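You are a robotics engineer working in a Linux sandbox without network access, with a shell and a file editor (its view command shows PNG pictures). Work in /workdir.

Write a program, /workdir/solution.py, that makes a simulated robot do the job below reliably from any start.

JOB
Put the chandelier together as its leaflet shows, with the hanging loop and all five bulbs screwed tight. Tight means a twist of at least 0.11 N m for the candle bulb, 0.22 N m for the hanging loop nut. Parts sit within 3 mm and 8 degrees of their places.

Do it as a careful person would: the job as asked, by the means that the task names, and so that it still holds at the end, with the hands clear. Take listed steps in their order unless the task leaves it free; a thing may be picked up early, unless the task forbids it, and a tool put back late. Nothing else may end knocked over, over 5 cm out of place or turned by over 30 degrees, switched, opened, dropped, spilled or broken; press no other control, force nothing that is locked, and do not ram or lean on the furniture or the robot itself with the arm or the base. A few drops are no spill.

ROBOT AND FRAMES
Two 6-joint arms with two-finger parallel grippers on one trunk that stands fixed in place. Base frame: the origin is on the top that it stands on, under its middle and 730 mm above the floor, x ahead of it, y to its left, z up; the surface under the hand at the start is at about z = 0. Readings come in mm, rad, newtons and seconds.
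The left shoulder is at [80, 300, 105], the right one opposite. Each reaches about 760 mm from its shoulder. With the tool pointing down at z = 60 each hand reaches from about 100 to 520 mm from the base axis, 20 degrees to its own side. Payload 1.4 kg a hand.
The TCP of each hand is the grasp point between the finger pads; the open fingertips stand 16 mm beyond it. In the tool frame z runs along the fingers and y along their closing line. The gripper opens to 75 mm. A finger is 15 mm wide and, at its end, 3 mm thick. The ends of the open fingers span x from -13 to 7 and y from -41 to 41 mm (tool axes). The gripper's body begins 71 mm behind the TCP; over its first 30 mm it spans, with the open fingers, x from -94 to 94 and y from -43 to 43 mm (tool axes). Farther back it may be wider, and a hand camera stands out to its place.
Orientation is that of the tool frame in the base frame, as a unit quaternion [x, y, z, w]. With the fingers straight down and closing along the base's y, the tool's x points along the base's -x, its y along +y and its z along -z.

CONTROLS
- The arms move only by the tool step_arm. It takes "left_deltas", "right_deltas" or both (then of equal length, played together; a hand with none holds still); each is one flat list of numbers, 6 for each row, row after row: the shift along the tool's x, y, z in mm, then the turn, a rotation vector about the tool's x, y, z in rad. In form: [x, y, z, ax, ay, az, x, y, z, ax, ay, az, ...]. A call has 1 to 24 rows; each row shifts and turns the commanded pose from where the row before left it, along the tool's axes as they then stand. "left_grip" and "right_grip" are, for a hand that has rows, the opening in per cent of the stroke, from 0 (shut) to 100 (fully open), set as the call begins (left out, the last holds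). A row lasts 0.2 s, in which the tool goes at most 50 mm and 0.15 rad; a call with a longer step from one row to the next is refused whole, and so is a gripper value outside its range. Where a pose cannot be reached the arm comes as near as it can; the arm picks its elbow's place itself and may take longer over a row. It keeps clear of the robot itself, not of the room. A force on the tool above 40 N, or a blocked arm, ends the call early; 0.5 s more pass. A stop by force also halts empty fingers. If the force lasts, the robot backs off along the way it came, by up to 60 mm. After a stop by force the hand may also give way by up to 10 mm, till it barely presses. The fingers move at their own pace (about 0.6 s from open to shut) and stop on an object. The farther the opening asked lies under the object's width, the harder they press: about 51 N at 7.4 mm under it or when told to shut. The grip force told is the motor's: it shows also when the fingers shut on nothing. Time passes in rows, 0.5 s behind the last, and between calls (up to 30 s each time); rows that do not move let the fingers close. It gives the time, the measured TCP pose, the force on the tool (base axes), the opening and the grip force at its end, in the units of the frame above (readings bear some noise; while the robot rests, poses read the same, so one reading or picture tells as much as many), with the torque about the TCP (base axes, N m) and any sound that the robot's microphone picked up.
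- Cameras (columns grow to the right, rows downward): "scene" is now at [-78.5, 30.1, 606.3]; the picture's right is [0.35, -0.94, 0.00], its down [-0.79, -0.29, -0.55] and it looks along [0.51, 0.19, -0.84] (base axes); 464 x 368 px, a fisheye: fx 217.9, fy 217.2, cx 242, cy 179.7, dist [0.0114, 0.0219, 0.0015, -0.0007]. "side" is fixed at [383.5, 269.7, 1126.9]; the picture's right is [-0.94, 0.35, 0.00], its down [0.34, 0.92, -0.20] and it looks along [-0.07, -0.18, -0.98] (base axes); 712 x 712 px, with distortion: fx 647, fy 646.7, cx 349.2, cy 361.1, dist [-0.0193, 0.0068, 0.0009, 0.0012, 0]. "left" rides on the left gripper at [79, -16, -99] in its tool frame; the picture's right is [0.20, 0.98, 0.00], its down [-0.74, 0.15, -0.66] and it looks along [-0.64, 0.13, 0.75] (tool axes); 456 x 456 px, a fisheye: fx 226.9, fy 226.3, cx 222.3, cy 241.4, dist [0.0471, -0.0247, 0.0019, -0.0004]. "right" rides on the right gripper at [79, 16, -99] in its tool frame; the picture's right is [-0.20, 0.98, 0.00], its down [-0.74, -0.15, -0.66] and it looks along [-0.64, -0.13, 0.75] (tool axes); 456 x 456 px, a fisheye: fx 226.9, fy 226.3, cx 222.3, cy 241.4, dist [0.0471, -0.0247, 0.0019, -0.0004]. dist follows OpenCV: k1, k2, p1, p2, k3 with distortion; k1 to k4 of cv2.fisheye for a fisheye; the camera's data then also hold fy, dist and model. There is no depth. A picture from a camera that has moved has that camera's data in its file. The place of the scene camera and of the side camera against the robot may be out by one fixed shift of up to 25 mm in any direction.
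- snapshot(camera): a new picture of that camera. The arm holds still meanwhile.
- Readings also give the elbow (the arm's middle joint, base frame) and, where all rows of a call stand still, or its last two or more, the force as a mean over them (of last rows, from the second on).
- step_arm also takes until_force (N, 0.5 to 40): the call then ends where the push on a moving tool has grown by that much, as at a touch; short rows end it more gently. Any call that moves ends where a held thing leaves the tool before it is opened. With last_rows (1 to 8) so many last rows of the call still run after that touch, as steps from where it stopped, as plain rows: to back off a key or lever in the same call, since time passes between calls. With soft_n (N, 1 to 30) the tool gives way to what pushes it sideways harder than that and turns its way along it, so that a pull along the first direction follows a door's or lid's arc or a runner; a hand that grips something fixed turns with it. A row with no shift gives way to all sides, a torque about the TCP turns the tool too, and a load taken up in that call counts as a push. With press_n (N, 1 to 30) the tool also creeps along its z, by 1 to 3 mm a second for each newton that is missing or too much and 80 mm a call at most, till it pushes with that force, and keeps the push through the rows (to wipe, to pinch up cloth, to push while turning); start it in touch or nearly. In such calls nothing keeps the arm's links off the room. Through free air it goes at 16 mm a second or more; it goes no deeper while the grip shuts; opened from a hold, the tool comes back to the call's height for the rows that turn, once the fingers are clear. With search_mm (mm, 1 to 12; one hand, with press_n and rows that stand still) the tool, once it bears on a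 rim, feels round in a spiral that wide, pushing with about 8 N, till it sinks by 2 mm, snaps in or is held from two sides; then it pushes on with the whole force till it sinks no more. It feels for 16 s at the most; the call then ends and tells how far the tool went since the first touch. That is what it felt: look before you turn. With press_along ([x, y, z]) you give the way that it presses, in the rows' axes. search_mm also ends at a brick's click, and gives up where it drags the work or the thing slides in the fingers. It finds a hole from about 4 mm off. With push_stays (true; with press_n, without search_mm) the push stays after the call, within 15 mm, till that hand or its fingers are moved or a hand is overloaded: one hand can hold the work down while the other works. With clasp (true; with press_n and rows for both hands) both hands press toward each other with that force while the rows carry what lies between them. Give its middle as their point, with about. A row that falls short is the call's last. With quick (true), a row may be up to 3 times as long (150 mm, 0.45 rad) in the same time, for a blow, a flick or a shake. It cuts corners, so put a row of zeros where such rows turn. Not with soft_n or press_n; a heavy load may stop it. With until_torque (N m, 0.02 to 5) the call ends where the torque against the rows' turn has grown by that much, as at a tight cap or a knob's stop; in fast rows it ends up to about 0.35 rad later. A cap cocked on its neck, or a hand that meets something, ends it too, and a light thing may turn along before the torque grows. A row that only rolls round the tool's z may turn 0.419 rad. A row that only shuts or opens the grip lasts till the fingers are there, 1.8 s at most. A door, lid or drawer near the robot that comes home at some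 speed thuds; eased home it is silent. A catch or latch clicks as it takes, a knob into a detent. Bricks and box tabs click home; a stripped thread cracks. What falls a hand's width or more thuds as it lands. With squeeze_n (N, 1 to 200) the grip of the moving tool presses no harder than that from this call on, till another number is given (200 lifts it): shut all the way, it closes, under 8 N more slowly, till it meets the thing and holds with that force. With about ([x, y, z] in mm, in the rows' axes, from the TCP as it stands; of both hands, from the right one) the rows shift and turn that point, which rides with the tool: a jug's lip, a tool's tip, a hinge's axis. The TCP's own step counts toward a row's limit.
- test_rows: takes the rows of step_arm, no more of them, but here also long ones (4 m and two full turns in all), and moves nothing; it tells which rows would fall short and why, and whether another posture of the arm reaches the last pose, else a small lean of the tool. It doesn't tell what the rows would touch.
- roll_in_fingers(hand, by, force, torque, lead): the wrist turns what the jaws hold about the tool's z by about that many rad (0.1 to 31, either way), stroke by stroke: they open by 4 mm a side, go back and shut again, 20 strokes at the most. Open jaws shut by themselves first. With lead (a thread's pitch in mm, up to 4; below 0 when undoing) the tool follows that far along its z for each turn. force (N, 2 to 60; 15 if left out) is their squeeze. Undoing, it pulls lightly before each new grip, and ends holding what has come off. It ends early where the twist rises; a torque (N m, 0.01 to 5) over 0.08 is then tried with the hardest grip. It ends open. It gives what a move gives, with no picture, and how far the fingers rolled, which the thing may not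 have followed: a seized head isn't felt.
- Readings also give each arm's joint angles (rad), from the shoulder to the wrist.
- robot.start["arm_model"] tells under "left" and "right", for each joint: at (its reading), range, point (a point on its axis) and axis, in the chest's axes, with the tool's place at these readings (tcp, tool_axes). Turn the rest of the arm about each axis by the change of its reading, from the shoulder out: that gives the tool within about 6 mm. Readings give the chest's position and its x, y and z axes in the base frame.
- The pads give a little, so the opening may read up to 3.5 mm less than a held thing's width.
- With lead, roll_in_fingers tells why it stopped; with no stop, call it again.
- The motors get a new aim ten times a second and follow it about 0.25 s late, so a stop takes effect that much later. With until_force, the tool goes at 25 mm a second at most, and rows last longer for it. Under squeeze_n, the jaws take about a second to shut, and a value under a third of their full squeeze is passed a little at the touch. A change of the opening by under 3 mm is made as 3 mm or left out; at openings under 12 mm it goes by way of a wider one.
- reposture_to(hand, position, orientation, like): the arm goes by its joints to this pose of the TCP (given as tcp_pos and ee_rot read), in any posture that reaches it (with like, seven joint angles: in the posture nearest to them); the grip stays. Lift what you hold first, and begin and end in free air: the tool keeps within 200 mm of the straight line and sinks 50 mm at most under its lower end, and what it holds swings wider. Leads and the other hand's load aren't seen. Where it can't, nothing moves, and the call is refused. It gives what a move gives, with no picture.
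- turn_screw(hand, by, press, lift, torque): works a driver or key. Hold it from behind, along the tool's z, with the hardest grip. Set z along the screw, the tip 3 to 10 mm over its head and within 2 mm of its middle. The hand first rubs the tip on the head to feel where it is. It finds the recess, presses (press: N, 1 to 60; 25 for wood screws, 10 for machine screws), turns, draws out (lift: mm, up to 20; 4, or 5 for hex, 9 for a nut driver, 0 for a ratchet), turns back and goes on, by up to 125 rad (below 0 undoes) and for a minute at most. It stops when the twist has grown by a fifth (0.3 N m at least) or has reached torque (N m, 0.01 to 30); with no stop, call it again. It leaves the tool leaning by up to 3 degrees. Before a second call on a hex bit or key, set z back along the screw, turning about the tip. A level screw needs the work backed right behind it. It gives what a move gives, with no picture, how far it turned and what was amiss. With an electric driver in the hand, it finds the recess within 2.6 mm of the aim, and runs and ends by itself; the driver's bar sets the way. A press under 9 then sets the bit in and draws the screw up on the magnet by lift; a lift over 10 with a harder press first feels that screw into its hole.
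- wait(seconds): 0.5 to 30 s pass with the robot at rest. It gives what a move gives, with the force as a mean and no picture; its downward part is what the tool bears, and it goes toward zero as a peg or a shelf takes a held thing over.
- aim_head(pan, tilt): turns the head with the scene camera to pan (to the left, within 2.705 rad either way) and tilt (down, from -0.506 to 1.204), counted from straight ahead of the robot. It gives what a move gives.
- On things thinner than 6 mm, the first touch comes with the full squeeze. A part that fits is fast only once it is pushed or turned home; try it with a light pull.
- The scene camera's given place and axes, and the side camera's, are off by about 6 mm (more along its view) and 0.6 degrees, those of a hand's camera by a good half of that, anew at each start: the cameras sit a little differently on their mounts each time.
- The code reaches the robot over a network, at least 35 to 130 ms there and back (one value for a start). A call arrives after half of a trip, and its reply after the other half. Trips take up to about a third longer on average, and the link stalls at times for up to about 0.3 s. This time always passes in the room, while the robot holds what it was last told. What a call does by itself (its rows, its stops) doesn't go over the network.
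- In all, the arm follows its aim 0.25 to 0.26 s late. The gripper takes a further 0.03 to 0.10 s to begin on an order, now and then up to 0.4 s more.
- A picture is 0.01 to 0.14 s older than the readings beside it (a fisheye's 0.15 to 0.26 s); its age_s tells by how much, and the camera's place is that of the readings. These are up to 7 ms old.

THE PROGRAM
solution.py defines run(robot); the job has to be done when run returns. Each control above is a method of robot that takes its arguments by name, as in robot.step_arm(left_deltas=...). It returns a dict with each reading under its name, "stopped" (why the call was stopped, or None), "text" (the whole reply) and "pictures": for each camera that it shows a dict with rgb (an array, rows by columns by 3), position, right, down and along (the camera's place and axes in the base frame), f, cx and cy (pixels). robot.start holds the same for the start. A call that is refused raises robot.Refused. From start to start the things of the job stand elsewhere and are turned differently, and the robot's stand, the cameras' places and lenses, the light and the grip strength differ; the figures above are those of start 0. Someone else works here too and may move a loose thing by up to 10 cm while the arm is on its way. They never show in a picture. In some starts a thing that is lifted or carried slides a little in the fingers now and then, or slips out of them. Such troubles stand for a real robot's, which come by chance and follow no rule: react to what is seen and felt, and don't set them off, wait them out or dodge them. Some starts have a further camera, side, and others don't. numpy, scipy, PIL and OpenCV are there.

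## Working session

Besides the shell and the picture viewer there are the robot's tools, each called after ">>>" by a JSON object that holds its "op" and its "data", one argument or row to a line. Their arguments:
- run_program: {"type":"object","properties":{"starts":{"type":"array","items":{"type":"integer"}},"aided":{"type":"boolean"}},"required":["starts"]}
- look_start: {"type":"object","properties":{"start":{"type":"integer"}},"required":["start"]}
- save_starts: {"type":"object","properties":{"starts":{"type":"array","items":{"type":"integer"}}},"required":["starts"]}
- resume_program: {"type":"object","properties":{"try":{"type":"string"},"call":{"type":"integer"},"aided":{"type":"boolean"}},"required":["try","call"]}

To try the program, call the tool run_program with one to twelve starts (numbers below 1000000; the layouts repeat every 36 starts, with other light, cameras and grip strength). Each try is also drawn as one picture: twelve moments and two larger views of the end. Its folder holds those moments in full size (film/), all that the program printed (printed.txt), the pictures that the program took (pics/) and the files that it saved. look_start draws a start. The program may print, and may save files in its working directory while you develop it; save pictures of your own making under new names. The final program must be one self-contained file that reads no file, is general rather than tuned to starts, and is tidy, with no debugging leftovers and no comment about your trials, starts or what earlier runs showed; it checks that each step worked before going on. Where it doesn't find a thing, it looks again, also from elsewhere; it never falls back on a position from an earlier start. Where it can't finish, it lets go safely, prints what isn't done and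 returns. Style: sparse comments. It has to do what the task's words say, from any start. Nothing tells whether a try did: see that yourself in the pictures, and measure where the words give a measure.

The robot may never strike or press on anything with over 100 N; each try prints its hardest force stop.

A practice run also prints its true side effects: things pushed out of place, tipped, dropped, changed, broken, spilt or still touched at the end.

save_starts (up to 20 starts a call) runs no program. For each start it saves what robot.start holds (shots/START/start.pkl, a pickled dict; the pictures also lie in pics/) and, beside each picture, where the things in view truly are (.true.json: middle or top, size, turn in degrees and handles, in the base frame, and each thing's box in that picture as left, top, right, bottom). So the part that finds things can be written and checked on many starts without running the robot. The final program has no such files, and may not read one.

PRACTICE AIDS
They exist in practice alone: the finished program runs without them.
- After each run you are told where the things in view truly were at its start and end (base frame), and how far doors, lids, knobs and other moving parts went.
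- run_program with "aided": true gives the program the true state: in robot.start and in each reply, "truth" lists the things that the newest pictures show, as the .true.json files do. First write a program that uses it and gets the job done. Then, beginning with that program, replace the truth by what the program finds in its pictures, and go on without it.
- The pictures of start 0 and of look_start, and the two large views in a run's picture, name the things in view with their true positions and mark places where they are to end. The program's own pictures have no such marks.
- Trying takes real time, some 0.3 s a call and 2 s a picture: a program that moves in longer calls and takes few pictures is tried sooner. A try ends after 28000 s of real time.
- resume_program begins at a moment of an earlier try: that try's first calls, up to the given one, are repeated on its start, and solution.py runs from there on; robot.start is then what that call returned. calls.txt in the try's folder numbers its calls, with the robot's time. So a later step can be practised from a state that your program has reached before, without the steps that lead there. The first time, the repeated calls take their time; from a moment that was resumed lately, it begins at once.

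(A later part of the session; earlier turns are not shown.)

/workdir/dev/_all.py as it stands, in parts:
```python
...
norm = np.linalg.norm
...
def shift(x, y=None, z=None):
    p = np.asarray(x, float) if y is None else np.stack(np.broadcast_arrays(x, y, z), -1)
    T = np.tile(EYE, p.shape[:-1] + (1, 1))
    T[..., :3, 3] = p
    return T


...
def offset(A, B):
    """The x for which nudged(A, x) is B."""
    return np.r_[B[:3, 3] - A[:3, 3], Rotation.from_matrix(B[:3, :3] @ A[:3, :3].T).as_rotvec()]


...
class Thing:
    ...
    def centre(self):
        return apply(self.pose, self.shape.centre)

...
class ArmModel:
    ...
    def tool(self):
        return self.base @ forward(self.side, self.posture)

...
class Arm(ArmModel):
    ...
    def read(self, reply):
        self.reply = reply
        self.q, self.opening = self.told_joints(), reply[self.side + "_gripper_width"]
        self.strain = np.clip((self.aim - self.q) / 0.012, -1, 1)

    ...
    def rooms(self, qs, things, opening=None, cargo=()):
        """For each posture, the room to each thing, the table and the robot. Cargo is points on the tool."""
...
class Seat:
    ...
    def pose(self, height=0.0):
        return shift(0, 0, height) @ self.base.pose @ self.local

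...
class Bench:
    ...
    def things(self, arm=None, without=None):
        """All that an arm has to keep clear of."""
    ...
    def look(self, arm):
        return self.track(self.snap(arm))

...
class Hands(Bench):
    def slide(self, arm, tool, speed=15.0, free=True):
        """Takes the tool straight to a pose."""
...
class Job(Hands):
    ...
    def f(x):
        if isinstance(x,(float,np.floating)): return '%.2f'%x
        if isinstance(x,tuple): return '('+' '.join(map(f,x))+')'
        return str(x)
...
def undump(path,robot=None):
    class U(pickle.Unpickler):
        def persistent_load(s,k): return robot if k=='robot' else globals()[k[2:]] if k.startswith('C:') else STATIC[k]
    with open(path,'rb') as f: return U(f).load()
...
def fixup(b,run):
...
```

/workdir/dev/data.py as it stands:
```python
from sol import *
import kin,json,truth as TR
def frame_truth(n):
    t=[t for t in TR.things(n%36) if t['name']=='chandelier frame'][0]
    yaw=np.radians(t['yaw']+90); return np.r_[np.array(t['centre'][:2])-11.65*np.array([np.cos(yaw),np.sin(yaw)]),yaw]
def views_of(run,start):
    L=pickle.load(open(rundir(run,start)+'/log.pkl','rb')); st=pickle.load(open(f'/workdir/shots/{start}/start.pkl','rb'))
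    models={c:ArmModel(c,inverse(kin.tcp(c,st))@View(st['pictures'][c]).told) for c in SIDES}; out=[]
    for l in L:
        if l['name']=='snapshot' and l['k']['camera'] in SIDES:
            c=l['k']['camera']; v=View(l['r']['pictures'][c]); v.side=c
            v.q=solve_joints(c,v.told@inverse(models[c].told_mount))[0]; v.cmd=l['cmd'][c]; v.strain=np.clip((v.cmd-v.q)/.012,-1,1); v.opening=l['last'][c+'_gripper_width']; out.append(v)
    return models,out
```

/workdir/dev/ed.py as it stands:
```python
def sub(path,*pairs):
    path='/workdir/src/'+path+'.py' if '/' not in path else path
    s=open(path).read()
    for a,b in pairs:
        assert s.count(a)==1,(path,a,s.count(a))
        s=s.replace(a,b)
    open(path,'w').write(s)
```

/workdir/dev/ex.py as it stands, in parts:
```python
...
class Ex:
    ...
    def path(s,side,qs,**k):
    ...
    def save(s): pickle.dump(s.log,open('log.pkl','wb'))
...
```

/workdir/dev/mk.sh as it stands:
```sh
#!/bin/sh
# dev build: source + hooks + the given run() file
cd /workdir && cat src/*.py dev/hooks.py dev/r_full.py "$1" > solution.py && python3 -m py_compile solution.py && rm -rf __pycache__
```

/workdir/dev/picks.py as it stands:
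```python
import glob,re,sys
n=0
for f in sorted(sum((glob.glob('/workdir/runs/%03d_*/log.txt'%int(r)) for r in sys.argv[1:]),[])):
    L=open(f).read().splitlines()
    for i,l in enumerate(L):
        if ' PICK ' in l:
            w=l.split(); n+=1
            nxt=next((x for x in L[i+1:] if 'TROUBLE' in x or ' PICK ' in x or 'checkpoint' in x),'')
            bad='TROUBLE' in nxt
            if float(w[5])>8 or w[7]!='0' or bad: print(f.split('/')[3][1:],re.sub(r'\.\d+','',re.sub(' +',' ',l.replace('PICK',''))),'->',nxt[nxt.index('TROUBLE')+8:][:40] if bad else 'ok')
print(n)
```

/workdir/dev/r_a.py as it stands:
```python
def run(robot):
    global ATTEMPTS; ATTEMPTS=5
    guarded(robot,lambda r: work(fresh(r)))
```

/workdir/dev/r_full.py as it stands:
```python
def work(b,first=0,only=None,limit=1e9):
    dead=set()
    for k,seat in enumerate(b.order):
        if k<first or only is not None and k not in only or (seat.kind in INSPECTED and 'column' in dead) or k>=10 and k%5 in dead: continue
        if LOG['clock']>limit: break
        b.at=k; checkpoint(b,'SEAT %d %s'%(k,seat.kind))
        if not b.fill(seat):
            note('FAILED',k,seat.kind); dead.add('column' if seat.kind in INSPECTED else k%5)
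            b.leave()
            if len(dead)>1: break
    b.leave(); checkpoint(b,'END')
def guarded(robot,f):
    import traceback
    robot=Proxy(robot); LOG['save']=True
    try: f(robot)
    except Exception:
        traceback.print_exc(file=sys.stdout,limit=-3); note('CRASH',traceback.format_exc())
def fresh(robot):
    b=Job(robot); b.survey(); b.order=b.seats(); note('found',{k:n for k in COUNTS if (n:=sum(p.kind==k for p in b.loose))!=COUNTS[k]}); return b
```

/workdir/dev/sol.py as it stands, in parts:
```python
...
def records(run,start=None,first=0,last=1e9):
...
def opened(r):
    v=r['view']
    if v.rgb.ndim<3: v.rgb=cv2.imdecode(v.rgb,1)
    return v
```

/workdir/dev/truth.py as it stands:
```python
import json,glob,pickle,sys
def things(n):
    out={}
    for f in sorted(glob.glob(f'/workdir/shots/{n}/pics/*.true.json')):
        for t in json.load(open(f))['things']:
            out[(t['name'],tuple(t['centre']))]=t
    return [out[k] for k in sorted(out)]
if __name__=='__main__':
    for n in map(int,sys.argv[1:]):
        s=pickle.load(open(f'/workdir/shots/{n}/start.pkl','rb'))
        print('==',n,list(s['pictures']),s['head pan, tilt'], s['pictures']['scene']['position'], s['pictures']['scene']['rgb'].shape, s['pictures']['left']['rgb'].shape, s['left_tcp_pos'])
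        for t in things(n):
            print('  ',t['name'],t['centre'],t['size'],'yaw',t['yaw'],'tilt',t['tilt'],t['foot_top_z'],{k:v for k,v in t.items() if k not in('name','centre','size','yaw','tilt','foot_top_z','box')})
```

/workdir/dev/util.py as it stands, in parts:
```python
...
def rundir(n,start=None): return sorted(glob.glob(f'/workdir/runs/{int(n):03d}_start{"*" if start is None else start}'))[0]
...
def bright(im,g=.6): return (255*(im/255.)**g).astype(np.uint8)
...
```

View /workdir/view/a.png

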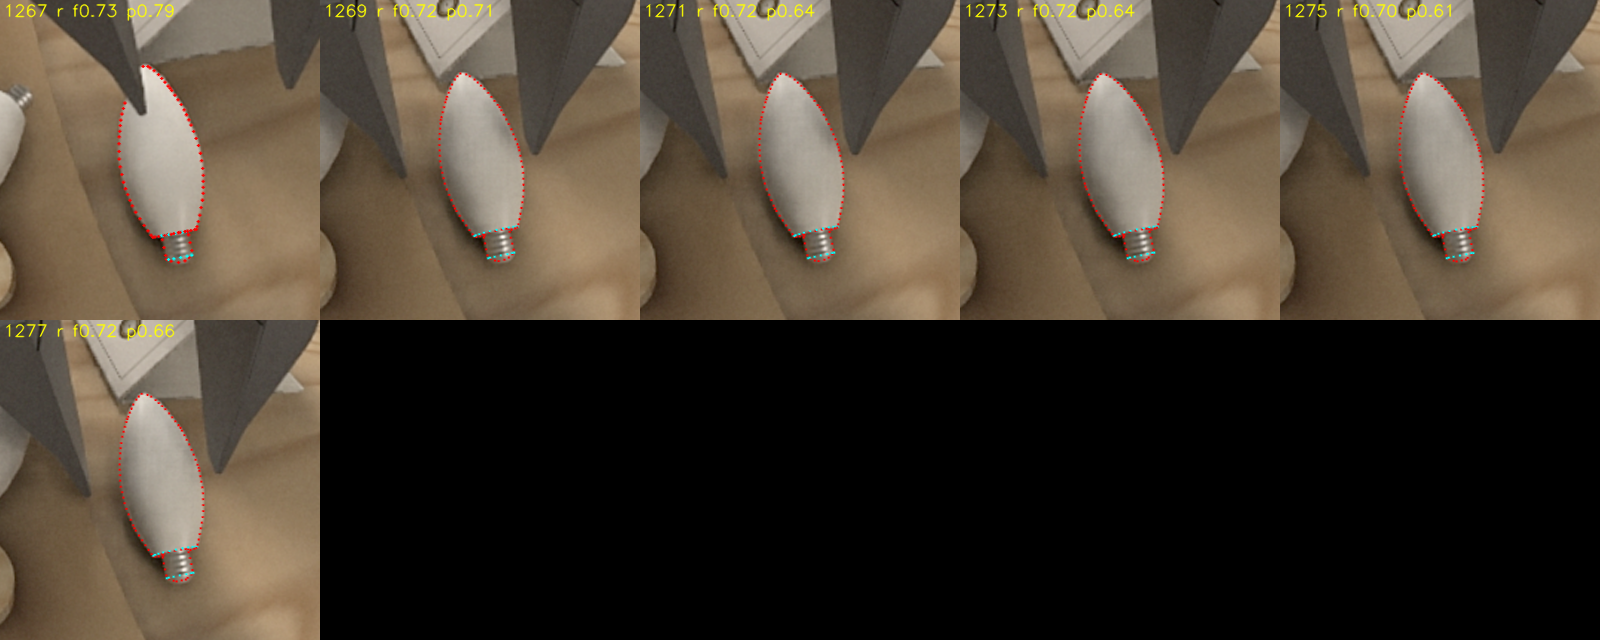

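```bash
cd /workdir && cat dev/t88.py dev/sol.py dev/rep.py; ls runs/035_start78 | head -40
```

```text
import os; os.environ['OPENBLAS_NUM_THREADS']='1'
from rep import *
import re
def tq(b,side):
    q=np.array(eval(re.search(side+r'_joint angles: (\[.*?\])',b).group(1)))[[0,1,3,4,5,6]]-np.r_[0,0,1,1,1,0]*np.pi/2
    return q*([-1,1,1,1,1,1] if side=='left' else [1,1,1,1,-1,-1])
for run,s in ((22,33),(34,68),(34,69),(34,70)):
    d=rundir(run,s); cks=sorted(int(f.split('_')[-1][:-4]) for f in glob.glob(d+'/ck_*.pkl')); lastn=-99
    for t in re.split(r'\n(?=\d+ step_arm)',open(d+'/texts.txt').read()):
        m=re.search(r'the (left|right) (\w+) leant.*',t)
        if not m: continue
        n=int(t.split()[0])
        if n<lastn+4: continue
        lastn=n
        b=fixup(undump(d+'/ck_%d.pkl'%max(c for c in cks if c<n)),'%03d'%run); side=m[1]; a=b.arms[side]; a.q=tq(t,side)
        P=a.base@np.array(link_poses(side,a.posture)); pts=[];names=[]
        for th in b.loose+list(b.est.mounted): x=apply(th.pose,SKINS[th.kind]); pts+=list(x); names+=[th.kind]*len(x)
        x=np.vstack([apply(b.frame.pose@turn(2,k*.4*np.pi)@shift(ARM_SPAN,0,0),skin(SOCKET)) for k in range(5)]+[apply(b.frame.pose,skin(STEM))]); pts+=list(x); names+=['frame']*len(x)
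        pts=np.array(pts); out=[]
        for k,B in LINK_BALLS.items():
            L=apply(inverse(P[k]),pts); B=np.array(B); g=(norm(L[:,None]-B[:,:3],axis=-1)-B[:,3]).min(1); out.append((g.min().round(),k,names[g.argmin()],L[g.argmin()].round()))
        th=b.things(a); R=a.rooms(a.posture,th)[0]
        print(run,s,n,m[0][4:],a.posture,min(out,key=lambda o:o[0]),[(th[i].kind if i<len(th) else i-len(th),round(R[i])) for i in np.flatnonzero(R<15)])
import glob,pickle,sys,time
sys.path.insert(0,'/workdir/dev')
_src=''.join(open(f).read() for f in sorted(glob.glob('/workdir/src/*.py')))+'\n'+open('/workdir/dev/hooks.py').read()
open('/workdir/dev/_all.py','w').write(_src)
exec(compile(_src,'/workdir/dev/_all.py','exec'))
from util import montage,bright,rundir,log
np.set_printoptions(precision=2,suppress=True,linewidth=170)
def draw(view,things,centre=None,half=None,size=450,others=(),gamma=.7,flip=True,spacing=3.0,colours=None):
    if centre is None: c=np.array([228.,228]); half=228
    else:
        c=view.project(np.asarray(centre,float)); half=half/norm(centre-view.eye)*227
    s=size/(2*half); sg=-1 if flip else 1
    M=np.array([[sg*s,0,size/2-sg*s*c[0]],[0,sg*s,size/2-sg*s*c[1]]])
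    im=bright(cv2.warpAffine(view.rgb,M,(size,size),flags=cv2.INTER_CUBIC),gamma)
    for k,t in enumerate(things):
        p,n,cr,f=outline_in(view,t,others,spacing)
        for u,x in zip(view.project(p)@M[:,:2].T+M[:,2],cr):
            cv2.circle(im,tuple(np.rint(u*8).astype(int)),8 if size>1.5*2*half else 4,(colours[k] if colours else (0,255,255) if x else (255,0,0)),-1,cv2.LINE_AA,3)
    return im
def records(run,start=None,first=0,last=1e9):
    out=[]
    class U(pickle.Unpickler):
        def persistent_load(s,k): return globals()[k[2:]] if k.startswith('C:') else STATIC[k]
    for name in sorted(glob.glob(rundir(run,start)+'/views*.pkl')):
        with open(name,'rb') as f:
            while True:
                try: r=U(f).load()
                except EOFError: break
                if r['n']>last: return out
                if r['n']>=first: out.append(r)
    return out
def opened(r):
    v=r['view']
    if v.rgb.ndim<3: v.rgb=cv2.imdecode(v.rgb,1)
    return v
from sol import *
import truth as TR
from data import frame_truth
NAMES={'brass drip cup':'cup','candle sleeve':'sleeve','brass column foot':'foot','wooden column vase':'vase','green column ball':'ball','brass column neck':'neck','candle bulb':'bulb'}
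def report(start,parts,tol=6):
    for t in TR.things(start%36):
        k=NAMES.get(t['name'])
        if k is None: continue
        c=[p for p in parts if p.kind==k]
        if not c: print('   MISSING',k); continue
        p=min(c,key=lambda p:norm(p.centre-t['centre'])); e=p.centre-t['centre']; tl=np.degrees(np.arccos(p.axis[2]))
        if norm(e)>tol or min(abs(tl-t['tilt']),abs(180-tl-t['tilt']) if k in('ball','sleeve') else 99)>4: print('   off',k,e.round(1),t['centre'],round(tl),t['tilt'])
    print('  counts',{k:n for k in COUNTS if (n:=sum(p.kind==k for p in parts))!=COUNTS[k]})
def last_ck(run,start):
    d=rundir(run,start); return undump(max(glob.glob(d+'/ck_*.pkl'),key=lambda f:int(f.split('_')[-1][:-4])))
if __name__=='__main__':
    for d in sorted(glob.glob(f'/workdir/runs/{int(sys.argv[1]):03d}_*')):
        s=int(d.split('start')[-1]); b=last_ck(sys.argv[1],s); print(s,b.est.x[72:75],frame_truth(s)); report(s,b.loose)
        print('  ',' '.join('%d:%s%.2f/%.2f'%(r['n'],r['view'].side[0],r['sup']['frame'][0],r['sup']['board'][0]) for r in records(sys.argv[1],s)))
        for c in SIDES: print('  ',c,(b.arms[c].errors[ZERO]*1000).round(),(b.arms[c].band*1000).round())
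calls.txt
ck_107.pkl
ck_1130.pkl
ck_1265.pkl
ck_1441.pkl
ck_146.pkl
ck_1581.pkl
ck_1720.pkl
ck_189.pkl
ck_243.pkl
ck_428.pkl
ck_465.pkl
ck_505.pkl
ck_610.pkl
ck_63.pkl
ck_655.pkl
ck_699.pkl
ck_736.pkl
ck_770.pkl
ck_815.pkl
ck_853.pkl
ck_894.pkl
film
film.png
log.txt
moves.txt
pics
printed.txt
solution.py
texts.txt
views000.pkl
views001.pkl
views002.pkl
views003.pkl
views004.pkl
views005.pkl
views006.pkl
views007.pkl
views008.pkl
views009.pkl
```

```bash
cd /workdir && grep -A22 "^1270 step_arm" runs/035_start78/texts.txt | cut -c1-300 | grep -v "^left_"; grep -c leant runs/035_start*/texts.txt; cat > dev/t92.py <<'E'
from rep import *
import re
def tq(b,side):
    q=np.array(eval(re.search(side+r'_joint angles: (\[.*?\])',b).group(1)))[[0,1,3,4,5,6]]-np.r_[0,0,1,1,1,0]*np.pi/2
    return q*([-1,1,1,1,1,1] if side=='left' else [1,1,1,1,-1,-1])
run,s,side=int(sys.argv[1]),int(sys.argv[2]),sys.argv[3]
d=rundir(run,s); cks=sorted(int(f.split('_')[-1][:-4]) for f in glob.glob(d+'/ck_*.pkl'))
T={int(t.split()[0]):t for t in re.split(r'\n(?=\d+ step_arm)',open(d+'/texts.txt').read())}
for n in map(int,sys.argv[4:]):
    b=fixup(undump(d+'/ck_%d.pkl'%max(c for c in cks if c<n)),'%03d'%run); a=b.arms[side]; a.q=tq(T[n],side); a.opening=float(re.search(side+r'_gripper_width: ([\d.]+)',T[n])[1])
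    th=b.things(a); R=a.rooms(a.posture,th)[0]
    print(n,a.tool[:3,3],a.tool[:3,2],a.tool[:3,0],[(th[i].kind if i<len(th) else i-len(th),th[i].centre.round() if i<len(th) else '',round(R[i],1)) for i in np.flatnonzero(R<25)])
    print(b.furniture[0].pose[:3,3],b.furniture[0].pose[:3,0])
E
cd dev && python3 t92.py 35 78 right 1268 1270 1272
```

```text
1270 step_arm {} clock: 1840.4
right_tcp_pos: [595.6, -284.3, 38.8]
right_ee_rot: [-0.599, 0.78, -0.161, 0.086]
right_ft_force: [6.5, 3.5, 12.2]
right_moment: [0.13, 0.48, 0.05]
right_gripper_width: 51.1
right_grasp_force: 0.1
right_joint angles: [0.166, 0.892, 0.0, 0.953, 0.988, 1.773, -1.175]
right_elbow: [281.9, -262.9, 271.0]
right joints allow a turn about the tool's z of: [3.316, -0.873]
chest position: [-0.2, -0.2, 105.0]
chest axes: [[1.0, 0.0, 0.0002], [0.0, 1.0, -0.0001], [-0.0002, 0.0001, 1.0]]
head pan, tilt: [-0.154, 1.103]
1272 step_arm {} clock: 1841.6
runs/035_start74/texts.txt:0
runs/035_start75/texts.txt:0
runs/035_start76/texts.txt:0
runs/035_start77/texts.txt:0
runs/035_start78/texts.txt:0
runs/035_start79/texts.txt:0
1268 [ 589.7  -285.92   37.48] [ 0.29 -0.14 -0.95] [-0.29 -0.96  0.05] [('bulb', array([ 521., -277.,   29.]), np.float64(9.3)), ('bulb', array([ 602., -292.,   16.]), np.float64(4.5)), ('slab', array([404., -16.,   6.]), np.float64(2.9)), (np.int64(0), '', np.float64(15.4))]
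[796.98   3.4   -0.01] [ 1.   0.1 -0. ]
1270 [ 589.54 -286.68   34.23] [ 0.3  -0.14 -0.94] [-0.29 -0.96  0.05] [('bulb', array([ 521., -277.,   29.]), np.float64(7.1)), ('bulb', array([ 602., -292.,   16.]), np.float64(2.3)), ('slab', array([404., -16.,   6.]), np.float64(0.3)), (np.int64(0), '', np.float64(12.1))]
[796.98   3.4   -0.01] [ 1.   0.1 -0. ]
1272 [ 588.87 -286.79   34.35] [ 0.32 -0.14 -0.94] [-0.29 -0.96  0.04] [('bulb', array([ 521., -277.,   29.]), np.float64(6.2)), ('bulb', array([ 602., -292.,   16.]), np.float64(2.3)), ('slab', array([404., -16.,   6.]), np.float64(0.1)), (np.int64(0), '', np.float64(11.9))]
[796.98   3.4   -0.01] [ 1.   0.1 -0. ]
```

```bash
cd /workdir && cat > dev/t93.py <<'E'
from rep import *
R=records(sys.argv[1],int(sys.argv[2]),int(sys.argv[3]),int(sys.argv[4]))
from PIL import Image
ims=[cv2.resize(bright(opened(r).rgb,.6)[::-1,::-1],(700,700),interpolation=cv2.INTER_CUBIC) for r in R]
Image.fromarray(np.hstack(ims)).save('/workdir/view/b.png')
E
cd dev && python3 t93.py 35 78 1267 1269
```

```text
(no output)
```

View /workdir/view/b.png

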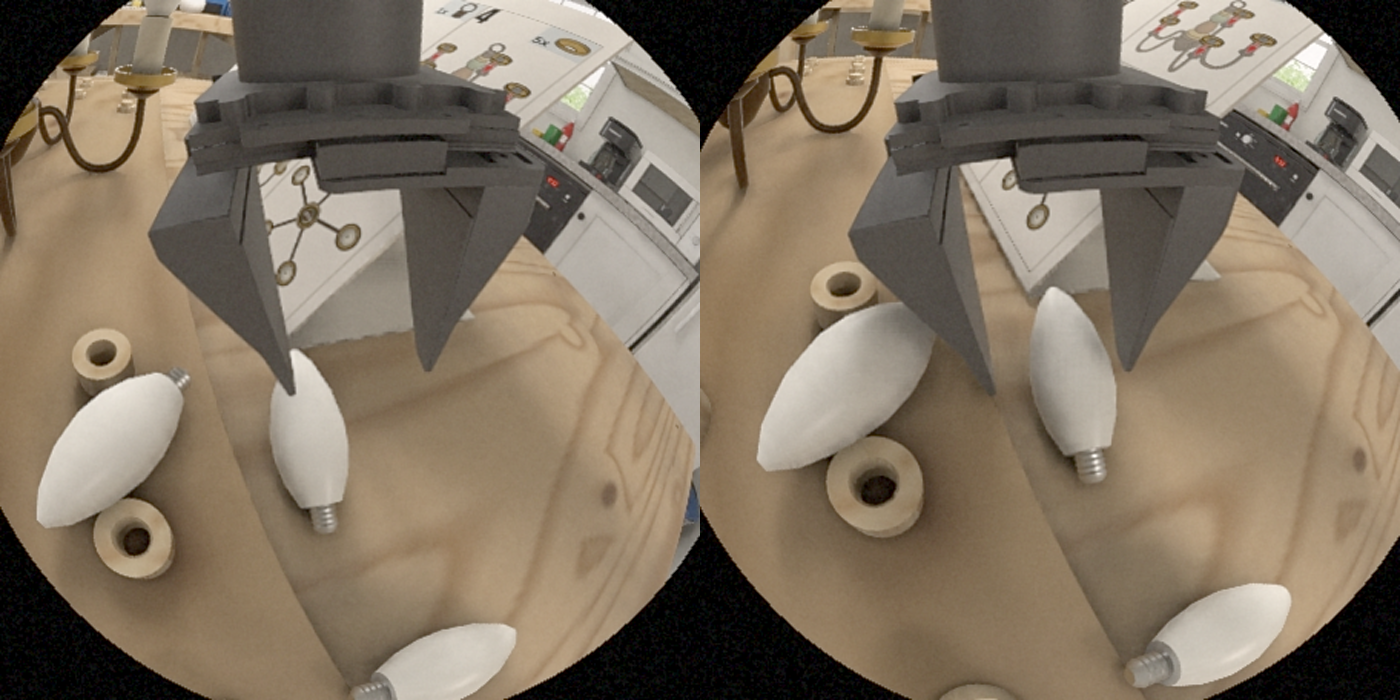

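```bash
cd /workdir && grep -H "width [0-9.]* [0-9.]*$" runs/02[4-9]*/log.txt runs/03*/log.txt | awk '{d=$4-$5; if (d<-4.9 || d>2.5) print $1,$4,$5,d}' | sed 's/runs.//;s/log.txt//' | head -50; python3 - <<'E'
import glob,re,numpy as np
out=[]
for d in sorted(glob.glob('/workdir/runs/03[045]_*')):
    L=open(d+'/log.txt').read(); M={int(l.split()[0]):l for l in open(d+'/moves.txt')}
    for m in re.finditer(r'\[(\d+) \d+s\] take 0',L):
        l=M.get(int(m[1])-1)
        if l:
            e=np.array(re.search(r'mm \[(.*?)\]',l)[1].split(),float); out.append(np.linalg.norm(e))
print(len(out),np.percentile(out,[50,75,90,95,98,99,100]))
E
```

```text
024_start40/:[70 49.00 54 -5
024_start44/:[58 48.90 54 -5.1
024_start45/:[77 49.00 54 -5
028_start50/:[1313 0.00 35.00 -35
028_start54/:[1527 0.00 35.00 -35
030_start59/:[65 49.00 54 -5
030_start64/:[76 0.00 54 -54
034_start69/:[236 37.70 32 5.7
034_start70/:[65 49.00 54 -5
035_start74/:[135 48.80 54 -5.2
035_start74/:[208 48.80 54 -5.2
035_start74/:[275 48.80 54 -5.2
035_start78/:[78 49.00 54 -5
564 [ 1.95703191  2.81113593  3.82618294  4.72636222  5.65595295  6.55196206
 15.70350279]
```

```bash
cd /workdir && cp -r src src_35 && python3 - <<'E'
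import sys; sys.path.insert(0,'dev')
from ed import sub
sub('j_hands',('''abs(arm.opening - pick.width + 1) > 4:''','''not -6.5 < arm.opening - pick.width < 3:'''),
('''        self.slide(arm, shift(14 * pick.way_in) @ part.pose @ pick.hold)
        self.look(arm)
''','''        for _ in range(2):
            ready = shift(14 * pick.way_in) @ part.pose @ pick.hold
            self.slide(arm, ready)
            self.look(arm)
            if norm(offset(arm.tool, ready)[:3]) < 6:
                break
'''))
E
sh dev/lg 35 74 500 640 150 | grep -v "guess\|ends" | head -40; sh dev/lg 35 74 690 712 150;  sh dev/lg 35 74 1560 1580 150; awk '$1>=1566 && $1<=1576' runs/035_start74/moves.txt | cut -c1-260
```

```text
[500 863s] lower 0.00 [ 0.04 0.33 -0.31 7.71 4.23 -0. ] [True, True] [390.31 90.38 -0. ]
[504 866s] seated [-0.1 0.19 -0.36 -0. -0.01 0. ] [True, True]
[504 866s] checkpoint SEAT 4 loop cpu 127
[509 877s] inspect loop 0.43 [ 0.49 -0.15 0.38 -0.74 -2.91 0.91] 106.81
[509 877s] PICK loop right 11.08 relay 0 [ 463.25 -107.92 22.91] 120.00
[511 893s] take 14 [-0.11 -0.06 0.51 -0.01 -0.02 0.02]
[513 895s] take 0 [ 0.34 0.33 -0.52 0. -0.01 0.01]
[515 896s] grasp error [-0.07 1.09 0.22 0.01 -0.01 -0. ]
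[516 898s] width 23.70 25.80
[518 900s] in hand [ 1.3 -0.57 0.84 -0.03 0.03 -0.01]
[518 900s] TROUBLE it is held the wrong way
[518 900s] put on 1.38 release 0.00
[520 906s] enter [ -1.98 1.82 -19.57] [9.92 8.17] [390.3 90.46 -0. ]
[524 911s] put down [ 0.29 1.4 -0.13 -1.43 2.47 -0.74]
[536 937s] find on 0.02 [-6.15 -1.56 16.95 0.03 0.06 1.56]
[587 1030s] inspect loop 0.56 [0.19 0.22 0.11 0.01 0.01 0.01] 103.70
[587 1030s] PICK loop left 6.40 relay 0 [259.98 101.55 23.22] -75.00
[589 1048s] take 14 [-0.25 0.12 0.16 0. -0.01 -0. ]
[591 1050s] take 0 [ 0.01 0.01 0.07 -0.01 0. -0. ]
[593 1051s] grasp error [ 0.87 0.55 -1.46 0. 0. 0.01]
[595 1052s] grasp error [-0.48 1.17 -0.23 0.01 0. 0.01]
[596 1054s] width 25.20 25.80
[598 1056s] in hand [ 0.55 0.01 1.98 0. 0. -0.01]
[598 1056s] put on 0.07 release 0.00
[601 1063s] enter [ 1.17 0.45 -18.44] [ 8.9 -9.53] [390.3 90.55 -0. ]
[605 1068s] put down [-1.24 1.12 1.18 2.61 1.5 0.88]
[610 1080s] inspect loop 0.50 [ 0.89 0. -0.72 -0.01 0.01 -0.01] 106.35
[610 1080s] PICK loop left 2.09 direct 0 [259.65 241.37 22.66] 67.50
[613 1093s] take 14 [-0.37 0.22 0.48 -0.01 -0.01 -0. ]
[615 1095s] take 0 [-0.05 0.01 0.08 0. 0. 0. ]
[617 1097s] grasp error [ 0.52 -1.65 0.06 -0.01 -0. 0. ]
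[619 1098s] grasp error [-0.01 -0.63 -0.53 0.01 0.01 -0.01]
[620 1099s] width 25.50 25.80
[622 1101s] in hand [ 0.59 -0.25 -0.33 -0.02 0.01 -0.02]
[622 1101s] put on 0.16 release 6
[625 1112s] watch 230.00
[627 1112s] refind [np.float64(0.5914562567971821), np.float64(0.4820616832223358)] 0.21 0.22 [-0.01 0.05 0.06 0.01 -0. 0. ]
[627 1112s] enter [ 0.94 -0.77 -16.98] [ -7. -10.77] [390.36 90.56 -0. ]
[630 1116s] enter [ 0.77 -1.01 -5.88] [-17.16 -6.76] [390.36 90.56 -0. ]
[633 1118s] enter [-0.33 0.7 -3.65] [-0.86 4.34] [390.35 90.56 -0. ]
[690 1202s] width 24.80
[692 1208s] stroke True 128/128 height 3.05 dragged 0.24 True [ 0.16 -0.05] [390.79 89.57 0.01] 0.08 24.80
[692 1208s] regrip left [130. 65. 30.]
[695 1214s] grasp error [-1.16 1.15 -2.05 -0. 0.01 0.01]
[697 1215s] grasp error [ 1.03 -2.14 -0.87 -0. 0. -0.01]
[698 1217s] width 27.80
[700 1224s] stroke True 129/128 height 2.64 dragged 2.64 True [-0.03 0.03] [387.83 90.6 -0.03] 0.05 25.50
[700 1224s] regrip left [125. 55. 30.]
[703 1230s] grasp error [-0.15 0.56 0.57 0. 0. -0. ]
[704 1232s] width 34.80
[705 1238s] STOPPED step_arm stopped in row 21 (left hand): the held thing left the tool; the commanded pose is now the measured one
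[706 1238s] retry part (0.34 128) (0.58 162)
[706 1238s] stroke False 124/124 height 2.21 dragged 0.06 True [0.19 0.03] [387.12 90.72 -0.03] 0.05 25.20
[706 1238s] regrip left [125. 55. 30.]
[709 1244s] grasp error [-0.84 -1.2 2.99 -0.01 -0.01 -0. ]
[711 1246s] grasp error [ 0.72 1.16 -0.76 -0.02 0.02 -0.01]
[1560 2401s] grasp error [ 0.25 1.2 -1.56 0. -0. 0. ]
[1562 2402s] retry part (0.29 115) (0.41 116)
[1562 2402s] grasp error [ 0.91 -0.01 -1.33 -0.01 -0.01 0. ]
[1564 2403s] grasp error [-0.39 -0.53 1.68 -0.01 -0. -0.02]
[1565 2405s] width 33.30
[1567 2409s] stroke True 18/19 height 0.65 dragged -0.08 True [ 0.04 -0.02] [385.03 93.47 -0.06] 0.31 33.30
[1569 2411s] stroke True 6/9 height 0.69 dragged 0.18 True [ 0.02 -0.01] [384.65 93.76 -0.06] 0.98 33.30
[1570 2413s] TEXT left hand out of reach, approached as far as the arm can: row 1 (row 1: the arm can't take that pose from this posture; short by 0.0
[1571 2415s] checkpoint SEAT 17 bulb cpu 330
[1571 2415s] PICK bulb right 0.50 direct 0 [ 359.72 -365.69 16.97] 67.50
[1573 2419s] ends 0.90 0.40 [ 359.13 -366.08 17.25]
[1573 2419s] take 14 [-0.52 -0.32 -0.41 -0.02 -0. -0. ]
[1575 2421s] take 0 [ 0.09 -0.01 -0.24 -0. -0. 0. ]
[1577 2422s] grasp error [ 0.32 -0.26 1.94 -0. -0. -0. ]
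[1579 2423s] grasp error [ 0.35 0.31 1.97 -0.02 0.02 -0.01]
[1580 2426s] width 33.30 35.00
1566 l v 3 c| q -0.45 -0.03  0.24 -0.86  0.63  0.64 | go    51  -191   246  -355  -188  -444 | miss    -6     6    -5     8    21    23 | lag    13   -25    22   -31   -39   -37 | band  7  7 17 23 18 14 | mm [0.2 0.4 0. ] [4.2, -4.6, 2.4]
1568 l v 3 c| q -0.42 -0.09  0.32 -0.97  0.52  0.49 | go    38   -68    83  -116  -128  -181 | miss    -4     5     0     5    29    69 | lag    11   -23    17   -28   -47   -83 | band  7  7 17 23 18 14 | mm [ 0.6  0.6 -1. ] [4.7, -7.0, 3.5]
1571 l v20 F| q -0.42 -0.07  0.14 -0.80  0.55  0.56 | go     1    16  -181   165    -1    -1 | miss     3     4    -2     9    -1    -1 | lag     6    19   -17    23   -16   -13 | band  7  7 17 23 18 14 | mm [-0.7  1.3 -1.7] [-4.9, 2.4, -5.5]
1572 r v42 F| q -0.50  0.54  0.01 -0.21  0.36 -0.78 | go  -243  1036   -96   112   356  -783 | miss    -2     7    -8     8    -2    -2 | lag    -9    23   -18    23    23   -17 | band  9  8 22 27 22 18 | mm [ 0.1 -1.  -0. ] [-7.1, 4.8, -1.8]
1574 r v15 F| q -0.50  0.56  0.09 -0.32  0.34 -0.79 | go     3    18    78  -112   -11    -8 | miss     4     0     8    -7     1    -7 | lag     7    26    16   -23   -22   -12 | band  9  7 21 26 22 18 | mm [-0.3  1.8 -1.8] [-1.1, -1.3, 3.1]
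1576 r v15 c| q -0.50  0.58  0.11 -0.37  0.34 -0.79 | go    -2    20    16   -37    -4     5 | miss     1     8    -4     4    -2     1 | lag   -10    18    24   -29   -23    17 | band  9  7 20 25 22 18 | mm [-0.3  0.  -1.4] [1.2, 1.1, 2.3]
```

```bash
cd /workdir && python3 dev/picks.py 35 | cut -c1-400;  awk '$1>=929 && $1<=942' runs/035_start77/moves.txt | cut -c1-260
```

```text
35_start74 [58 113s] foot left 7 direct 0 [ 150 -229 7] 45 -> the foot doesn't lie as it seemed to
35_start74 [125 252s] foot left 5 direct 0 [ 148 -160 8 ] 45 -> the grip missed
35_start74 [198 388s] foot left 5 direct 0 [ 148 -162 8] 45 -> the grip missed
35_start74 [266 522s] foot left 6 direct 0 [ 150 -163 8] 45 -> the grip missed
35_start74 [509 877s] loop right 11 relay 0 [ 463 -107 22] 120 -> it is held the wrong way
35_start76 [1350 2080s] bulb right 8 direct 0 [ 578 -211 16] 82 -> ok
35_start77 [887 1130s] bulb right 3 direct 0 [ 337 -357 16] 60 -> the fingers don't get to it
35_start78 [1265 1832s] bulb right 2 direct 0 [ 602 -292 15] 75 -> the fingers don't get to it
143
 930 r v13 c| q  0.80  0.76 -0.76 -0.86 -0.37 -0.28 | go   180    -4     6    -5  -783  -605 | miss    -5     2    -8     4     9     3 | lag    12    30    -9    22   -27   -15 | band  6  6 16 26 17 13 | mm [ 1.5 -1.   1. ] [-1.5, -4.5, -0.1]
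 933 r v13 F| q  0.60  0.80 -0.84 -0.81  0.49  0.37 | go  -192    39   -64    44   852   643 | miss     3    12   -25    14    -3     1 | lag    -8    26    -2    19    19    13 | band  6  6 16 26 17 13 | mm [0.2 1.5 0.7] [-12.8, -5.5, -6.0]
 935 r v12 c| q  0.60  0.80 -0.85 -0.80  0.49  0.37 | go     0     0     5     5     4     7 | miss    -3    -2    22    -1     6     5 | lag    -6    30    -8    25    12    10 | band  6  5 14 24 18 13 | mm [-1.3 -2.4 -7. ] [0.2, -0.1, 1.1]
 937 r v12 c| q  0.60  0.80 -0.85 -0.80  0.50  0.38 | go     0     0   -20     0     0     8 | miss     0     4     5    12     2     5 | lag    -6    28   -19    18    10    10 | band  6  5 14 24 18 13 | mm [-2.1 -1.2 -6. ] [-10.4, -4.7, -5.0]
 939 r v12 c| q  0.60  0.80 -0.85 -0.80  0.50  0.40 | go     0     0   -15     0     0    16 | miss     0     8   -43    18    -1     2 | lag    -6    23    20     8    10    13 | band  6  5 14 24 18 13 | mm [1.5 1.  9.2] [-4.9, -2.0, -0.6]
 941 r v12 c| q  0.60  0.82 -0.89 -0.77  0.50  0.40 | go     0    14     0    13     0     0 | miss     0    -6    10    -5    -1     5 | lag    -6    37     3    29    10    12 | band  6  5 14 24 18 13 | mm [-0.2 -0.4  0.6] [-3.7, -0.7, -0.1]
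```

```bash
cd /workdir && python3 dev/final.py /tmp/final.py && sh dev/mk.sh dev/r_a.py; df -h /workdir | tail -1; du -sh runs
```

```text
unused ['__call__']
slices {'layer'}
undefined {'trouble', 'refusal'}
2578 lines; long: []
/dev/vda        252G   14G   68G  17% /
12G	runs
```

>>> {"op": "run_program", "data": {
  "starts": [80,81,82,83,84,85]
}}

```text
start 80: the program ran to its end; ended at 2426 s after 1567 calls; force stops 0; side effects: none; picture: runs/036_start80/film.png
truly, at the start (base frame, mm): chandelier frame middle [421.0, -114.0, 115.0], turned -92.0 degrees; brass drip cup middle [502.0, 262.0, 27.0], turned -92.0 degrees; candle sleeve middle [304.0, 278.0, 40.0], turned 148.0 degrees; brass drip cup middle [499.0, 177.0, 27.0], turned -92.0 degrees; candle sleeve middle [329.0, 47.0, 40.0], turned -180.0 degrees; brass drip cup middle [496.0, 92.0, 27.0], turned -92.0 degrees; candle sleeve middle [261.0, -146.0, 40.0], turned 97.0 degrees; brass drip cup middle [417.0, 265.0, 27.0], turned -92.0 degrees; candle sleeve middle [165.0, 141.0, 12.0], turned 91.0 degrees; brass drip cup middle [414.0, 180.0, 27.0], turned -92.0 degrees; candle sleeve middle [397.0, 106.0, 40.0], turned -161.0 degrees; brass column foot middle [213.0, -267.0, 20.0], turned -143.0 degrees; wooden column vase middle [132.0, -494.0, 18.0], turned -52.0 degrees; green column ball middle [377.0, -353.0, 29.0], turned 171.0 degrees; brass column neck middle [315.0, -365.0, 20.0], turned -21.0 degrees; candle bulb middle [273.0, -453.0, 29.0], turned -58.0 degrees
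truly, at the end (base frame, mm): chandelier frame middle [420.0, -110.0, 115.0], turned -95.0 degrees; brass drip cup middle [316.0, -29.0, 99.0], turned -156.0 degrees; candle sleeve middle [436.0, -228.0, 123.0], turned 80.0 degrees; brass drip cup middle [436.0, -228.0, 99.0], turned -146.0 degrees; candle sleeve middle [456.0, 2.0, 123.0], turned 171.0 degrees; brass drip cup middle [530.0, -120.0, 99.0], turned -104.0 degrees; candle sleeve middle [317.0, -29.0, 123.0], turned 117.0 degrees; brass drip cup middle [303.0, -172.0, 99.0], turned -176.0 degrees; candle sleeve middle [304.0, -172.0, 123.0], turned 32.0 degrees; brass drip cup middle [456.0, 3.0, 99.0], turned -113.0 degrees; candle sleeve middle [530.0, -120.0, 123.0], turned 176.0 degrees; brass column foot middle [408.0, -110.0, 95.0], turned -132.0 degrees; wooden column vase middle [409.0, -110.0, 128.0], turned 51.0 degrees; green column ball middle [408.0, -109.0, 170.0], turned -146.0 degrees; brass column neck middle [409.0, -109.0, 194.0], turned -19.0 degrees; candle bulb middle [435.0, -228.0, 184.0], turned -43.0 degrees

start 81: the program ran to its end; ended at 2890 s after 1871 calls; force stops 0; side effects: none; picture: runs/036_start81/film.png
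truly, at the start (base frame, mm): chandelier frame middle [397.0, 90.0, 115.0], turned -90.0 degrees; brass drip cup middle [485.0, 465.0, 27.0], turned -90.0 degrees; candle sleeve middle [548.0, 417.0, 28.0], turned 31.0 degrees; brass drip cup middle [485.0, 380.0, 27.0], turned -90.0 degrees; candle sleeve middle [171.0, 531.0, 12.0], turned 49.0 degrees; brass drip cup middle [485.0, 295.0, 27.0], turned -90.0 degrees; candle sleeve middle [298.0, 267.0, 40.0], turned -167.0 degrees; brass drip cup middle [400.0, 465.0, 27.0], turned -90.0 degrees; candle sleeve middle [235.0, 167.0, 40.0], turned -83.0 degrees; brass drip cup middle [400.0, 380.0, 27.0], turned -90.0 degrees; candle sleeve middle [232.0, 405.0, 40.0], turned -100.0 degrees; brass column foot middle [211.0, -70.0, 20.0], turned 0.0 degrees; wooden column vase middle [413.0, -111.0, 37.0], turned -91.0 degrees; green column ball middle [496.0, -358.0, 17.0], turned -119.0 degrees; brass column neck middle [307.0, -343.0, 14.0], turned 158.0 degrees; candle bulb middle [618.0, -78.0, 16.0], turned -168.0 degrees
truly, at the end (base frame, mm): chandelier frame middle [399.0, 79.0, 115.0], turned -98.0 degrees; brass drip cup middle [440.0, 190.0, 99.0], turned -128.0 degrees; candle sleeve middle [509.0, 65.0, 123.0], turned -26.0 degrees; brass drip cup middle [410.0, -39.0, 99.0], turned -161.0 degrees; candle sleeve middle [300.0, 165.0, 123.0], turned 172.0 degrees; brass drip cup middle [508.0, 65.0, 99.0], turned -127.0 degrees; candle sleeve middle [410.0, -39.0, 123.0], turned 141.0 degrees; brass drip cup middle [299.0, 165.0, 99.0], turned -145.0 degrees; candle sleeve middle [281.0, 23.0, 123.0], turned -117.0 degrees; brass drip cup middle [280.0, 23.0, 99.0], turned -148.0 degrees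; candle sleeve middle [441.0, 190.0, 123.0], turned -167.0 degrees; brass column foot middle [388.0, 81.0, 95.0], turned 42.0 degrees; wooden column vase middle [387.0, 81.0, 128.0], turned -107.0 degrees; green column ball middle [388.0, 81.0, 170.0], turned -147.0 degrees; brass column neck middle [388.0, 81.0, 194.0], turned 135.0 degrees; candle bulb middle [280.0, 23.0, 184.0], turned -75.0 degrees
ball: it is held the wrong way
ball: it keeps swinging in the fingers
neck: the neck isn't where it was

start 82: the program ran to its end; ended at 2755 s after 1711 calls; force stops 0; side effects: none; picture: runs/036_start82/film.png
truly, at the start (base frame, mm): chandelier frame middle [389.0, 39.0, 115.0], turned -89.0 degrees; brass drip cup middle [471.0, 415.0, 27.0], turned -89.0 degrees; candle sleeve middle [318.0, 471.0, 28.0], turned 27.0 degrees; brass drip cup middle [473.0, 330.0, 27.0], turned -89.0 degrees; candle sleeve middle [219.0, 40.0, 40.0], turned 67.0 degrees; brass drip cup middle [474.0, 245.0, 27.0], turned -89.0 degrees; candle sleeve middle [564.0, 390.0, 12.0], turned 90.0 degrees; brass drip cup middle [386.0, 414.0, 27.0], turned -89.0 degrees; candle sleeve middle [275.0, 332.0, 40.0], turned 179.0 degrees; brass drip cup middle [388.0, 329.0, 27.0], turned -89.0 degrees; candle sleeve middle [280.0, 277.0, 40.0], turned 65.0 degrees; brass column foot middle [225.0, -383.0, 20.0], turned 162.0 degrees; wooden column vase middle [239.0, -148.0, 37.0], turned -14.0 degrees; green column ball middle [170.0, -283.0, 17.0], turned 154.0 degrees; brass column neck middle [395.0, -362.0, 20.0], turned 45.0 degrees; candle bulb middle [378.0, -153.0, 29.0], turned -65.0 degrees
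truly, at the end (base frame, mm): chandelier frame middle [389.0, 40.0, 115.0], turned -90.0 degrees; brass drip cup middle [278.0, -30.0, 99.0], turned -174.0 degrees; candle sleeve middle [499.0, 40.0, 123.0], turned -31.0 degrees; brass drip cup middle [414.0, -75.0, 99.0], turned -144.0 degrees; candle sleeve middle [414.0, -76.0, 123.0], turned 36.0 degrees; brass drip cup middle [499.0, 39.0, 99.0], turned -110.0 degrees; candle sleeve middle [279.0, 112.0, 123.0], turned 169.0 degrees; brass drip cup middle [416.0, 156.0, 99.0], turned -132.0 degrees; candle sleeve middle [416.0, 156.0, 123.0], turned 136.0 degrees; brass drip cup middle [279.0, 113.0, 99.0], turned -143.0 degrees; candle sleeve middle [278.0, -30.0, 123.0], turned -7.0 degrees; brass column foot middle [377.0, 41.0, 95.0], turned 125.0 degrees; wooden column vase middle [377.0, 40.0, 128.0], turned 47.0 degrees; green column ball middle [378.0, 40.0, 170.0], turned 113.0 degrees; brass column neck middle [378.0, 40.0, 194.0], turned 117.0 degrees; candle bulb middle [499.0, 40.0, 184.0], turned -131.0 degrees
foot: it doesn't go in

start 83: the program ran to its end; ended at 2728 s after 1650 calls; force stops 0; side effects: none; picture: runs/036_start83/film.png
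truly, at the start (base frame, mm): chandelier frame middle [317.0, -10.0, 115.0], turned 165.0 degrees; brass drip cup middle [485.0, 365.0, 27.0], turned -90.0 degrees; candle sleeve middle [426.0, 213.0, 40.0], turned 26.0 degrees; brass drip cup middle [485.0, 280.0, 27.0], turned -90.0 degrees; candle sleeve middle [279.0, 192.0, 40.0], turned 21.0 degrees; brass drip cup middle [485.0, 195.0, 27.0], turned -90.0 degrees; candle sleeve middle [155.0, 303.0, 12.0], turned -100.0 degrees; brass drip cup middle [400.0, 365.0, 27.0], turned -90.0 degrees; candle sleeve middle [159.0, 172.0, 12.0], turned 85.0 degrees; brass drip cup middle [400.0, 280.0, 27.0], turned -90.0 degrees; candle sleeve middle [198.0, 253.0, 40.0], turned 150.0 degrees; brass column foot middle [331.0, -335.0, 20.0], turned -151.0 degrees; wooden column vase middle [238.0, -418.0, 37.0], turned 14.0 degrees; green column ball middle [464.0, -461.0, 18.0], turned 7.0 degrees; brass column neck middle [428.0, -233.0, 20.0], turned -99.0 degrees; candle bulb middle [203.0, -198.0, 29.0], turned -180.0 degrees
truly, at the end (base frame, mm): chandelier frame middle [316.0, -8.0, 115.0], turned 162.0 degrees; brass drip cup middle [419.0, -68.0, 99.0], turned -164.0 degrees; candle sleeve middle [419.0, -68.0, 123.0], turned -22.0 degrees; brass drip cup middle [283.0, -113.0, 99.0], turned -135.0 degrees; candle sleeve middle [418.0, 75.0, 123.0], turned -10.0 degrees; brass drip cup middle [197.0, 2.0, 99.0], turned -143.0 degrees; candle sleeve middle [198.0, 3.0, 123.0], turned -34.0 degrees; brass drip cup middle [418.0, 75.0, 99.0], turned -145.0 degrees; candle sleeve middle [282.0, 119.0, 123.0], turned 101.0 degrees; brass drip cup middle [282.0, 119.0, 99.0], turned 39.0 degrees; candle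 sleeve middle [283.0, -113.0, 123.0], turned 50.0 degrees; brass column foot middle [320.0, 3.0, 95.0], turned -93.0 degrees; wooden column vase middle [320.0, 4.0, 128.0], turned 26.0 degrees; green column ball middle [320.0, 4.0, 170.0], turned 157.0 degrees; brass column neck middle [320.0, 4.0, 194.0], turned -100.0 degrees; candle bulb middle [419.0, -68.0, 184.0], turned -83.0 degrees
sleeve: the arm fell short
sleeve: the arm fell short
bulb: no room to grip

start 84: the program ran to its end; ended at 2406 s after 1578 calls; force stops 0; side effects: none; picture: runs/036_start84/film.png
truly, at the start (base frame, mm): chandelier frame middle [397.0, 90.0, 115.0], turned -90.0 degrees; brass drip cup middle [485.0, 465.0, 27.0], turned -90.0 degrees; candle sleeve middle [155.0, 426.0, 12.0], turned -98.0 degrees; brass drip cup middle [485.0, 380.0, 27.0], turned -90.0 degrees; candle sleeve middle [330.0, 281.0, 40.0], turned 129.0 degrees; brass drip cup middle [485.0, 295.0, 27.0], turned -90.0 degrees; candle sleeve middle [279.0, 262.0, 40.0], turned 38.0 degrees; brass drip cup middle [400.0, 465.0, 27.0], turned -90.0 degrees; candle sleeve middle [206.0, 471.0, 40.0], turned -72.0 degrees; brass drip cup middle [400.0, 380.0, 27.0], turned -90.0 degrees; candle sleeve middle [143.0, 349.0, 12.0], turned -79.0 degrees; brass column foot middle [178.0, -110.0, 15.0], turned -100.0 degrees; wooden column vase middle [517.0, -375.0, 25.0], turned -112.0 degrees; green column ball middle [486.0, -81.0, 29.0], turned -96.0 degrees; brass column neck middle [415.0, -306.0, 20.0], turned -71.0 degrees; candle bulb middle [252.0, -96.0, 29.0], turned -6.0 degrees
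truly, at the end (base frame, mm): chandelier frame middle [397.0, 90.0, 115.0], turned -91.0 degrees; brass drip cup middle [422.0, -27.0, 99.0], turned -164.0 degrees; candle sleeve middle [286.0, 19.0, 123.0], turned -111.0 degrees; brass drip cup middle [508.0, 89.0, 99.0], turned -121.0 degrees; candle sleeve middle [508.0, 89.0, 123.0], turned 103.0 degrees; brass drip cup middle [424.0, 206.0, 99.0], turned -107.0 degrees; candle sleeve middle [422.0, -27.0, 123.0], turned -13.0 degrees; brass drip cup middle [288.0, 163.0, 99.0], turned -142.0 degrees; candle sleeve middle [425.0, 206.0, 123.0], turned -142.0 degrees; brass drip cup middle [286.0, 19.0, 99.0], turned -148.0 degrees; candle sleeve middle [288.0, 162.0, 123.0], turned 172.0 degrees; brass column foot middle [385.0, 90.0, 95.0], turned -8.0 degrees; wooden column vase middle [385.0, 90.0, 128.0], turned -50.0 degrees; green column ball middle [386.0, 90.0, 170.0], turned -100.0 degrees; brass column neck middle [385.0, 90.0, 194.0], turned 2.0 degrees; candle bulb middle [508.0, 88.0, 184.0], turned -173.0 degrees

start 85: the program ran to its end; ended at 2689 s after 1636 calls; force stops 0; side effects: none; picture: runs/036_start85/film.png
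truly, at the start (base frame, mm): chandelier frame middle [406.0, -89.0, 115.0], turned -89.0 degrees; brass drip cup middle [487.0, 287.0, 27.0], turned -89.0 degrees; candle sleeve middle [428.0, 83.0, 40.0], turned -82.0 degrees; brass drip cup middle [489.0, 202.0, 27.0], turned -89.0 degrees; candle sleeve middle [223.0, 84.0, 40.0], turned -14.0 degrees; brass drip cup middle [490.0, 117.0, 27.0], turned -89.0 degrees; candle sleeve middle [221.0, 39.0, 40.0], turned 105.0 degrees; brass drip cup middle [402.0, 286.0, 27.0], turned -89.0 degrees; candle sleeve middle [157.0, 168.0, 12.0], turned -89.0 degrees; brass drip cup middle [404.0, 201.0, 27.0], turned -89.0 degrees; candle sleeve middle [351.0, 95.0, 40.0], turned 79.0 degrees; brass column foot middle [238.0, -510.0, 20.0], turned -172.0 degrees; wooden column vase middle [457.0, -458.0, 37.0], turned -4.0 degrees; green column ball middle [482.0, -358.0, 29.0], turned -87.0 degrees; brass column neck middle [440.0, -566.0, 8.0], turned -102.0 degrees; candle bulb middle [262.0, -291.0, 29.0], turned 172.0 degrees
truly, at the end (base frame, mm): chandelier frame middle [408.0, -83.0, 115.0], turned -93.0 degrees; brass drip cup middle [439.0, 31.0, 99.0], turned -134.0 degrees; candle sleeve middle [295.0, -150.0, 123.0], turned -100.0 degrees; brass drip cup middle [301.0, -7.0, 99.0], turned -133.0 degrees; candle sleeve middle [439.0, 31.0, 123.0], turned -6.0 degrees; brass drip cup middle [518.0, -88.0, 99.0], turned -104.0 degrees; candle sleeve middle [429.0, -200.0, 123.0], turned 44.0 degrees; brass drip cup middle [294.0, -150.0, 99.0], turned -163.0 degrees; candle sleeve middle [301.0, -7.0, 123.0], turned -142.0 degrees; brass drip cup middle [429.0, -200.0, 99.0], turned -136.0 degrees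; candle sleeve middle [518.0, -88.0, 123.0], turned 68.0 degrees; brass column foot middle [396.0, -82.0, 95.0], turned -139.0 degrees; wooden column vase middle [396.0, -82.0, 128.0], turned 46.0 degrees; green column ball middle [396.0, -82.0, 170.0], turned -40.0 degrees; brass column neck middle [396.0, -82.0, 194.0], turned -1.0 degrees; candle bulb middle [518.0, -88.0, 184.0], turned -105.0 degrees
loop: stopped in row 7 (right hand): the held thing left the tool; the commanded pose is now the measured one
loop: it is held the wrong way
```

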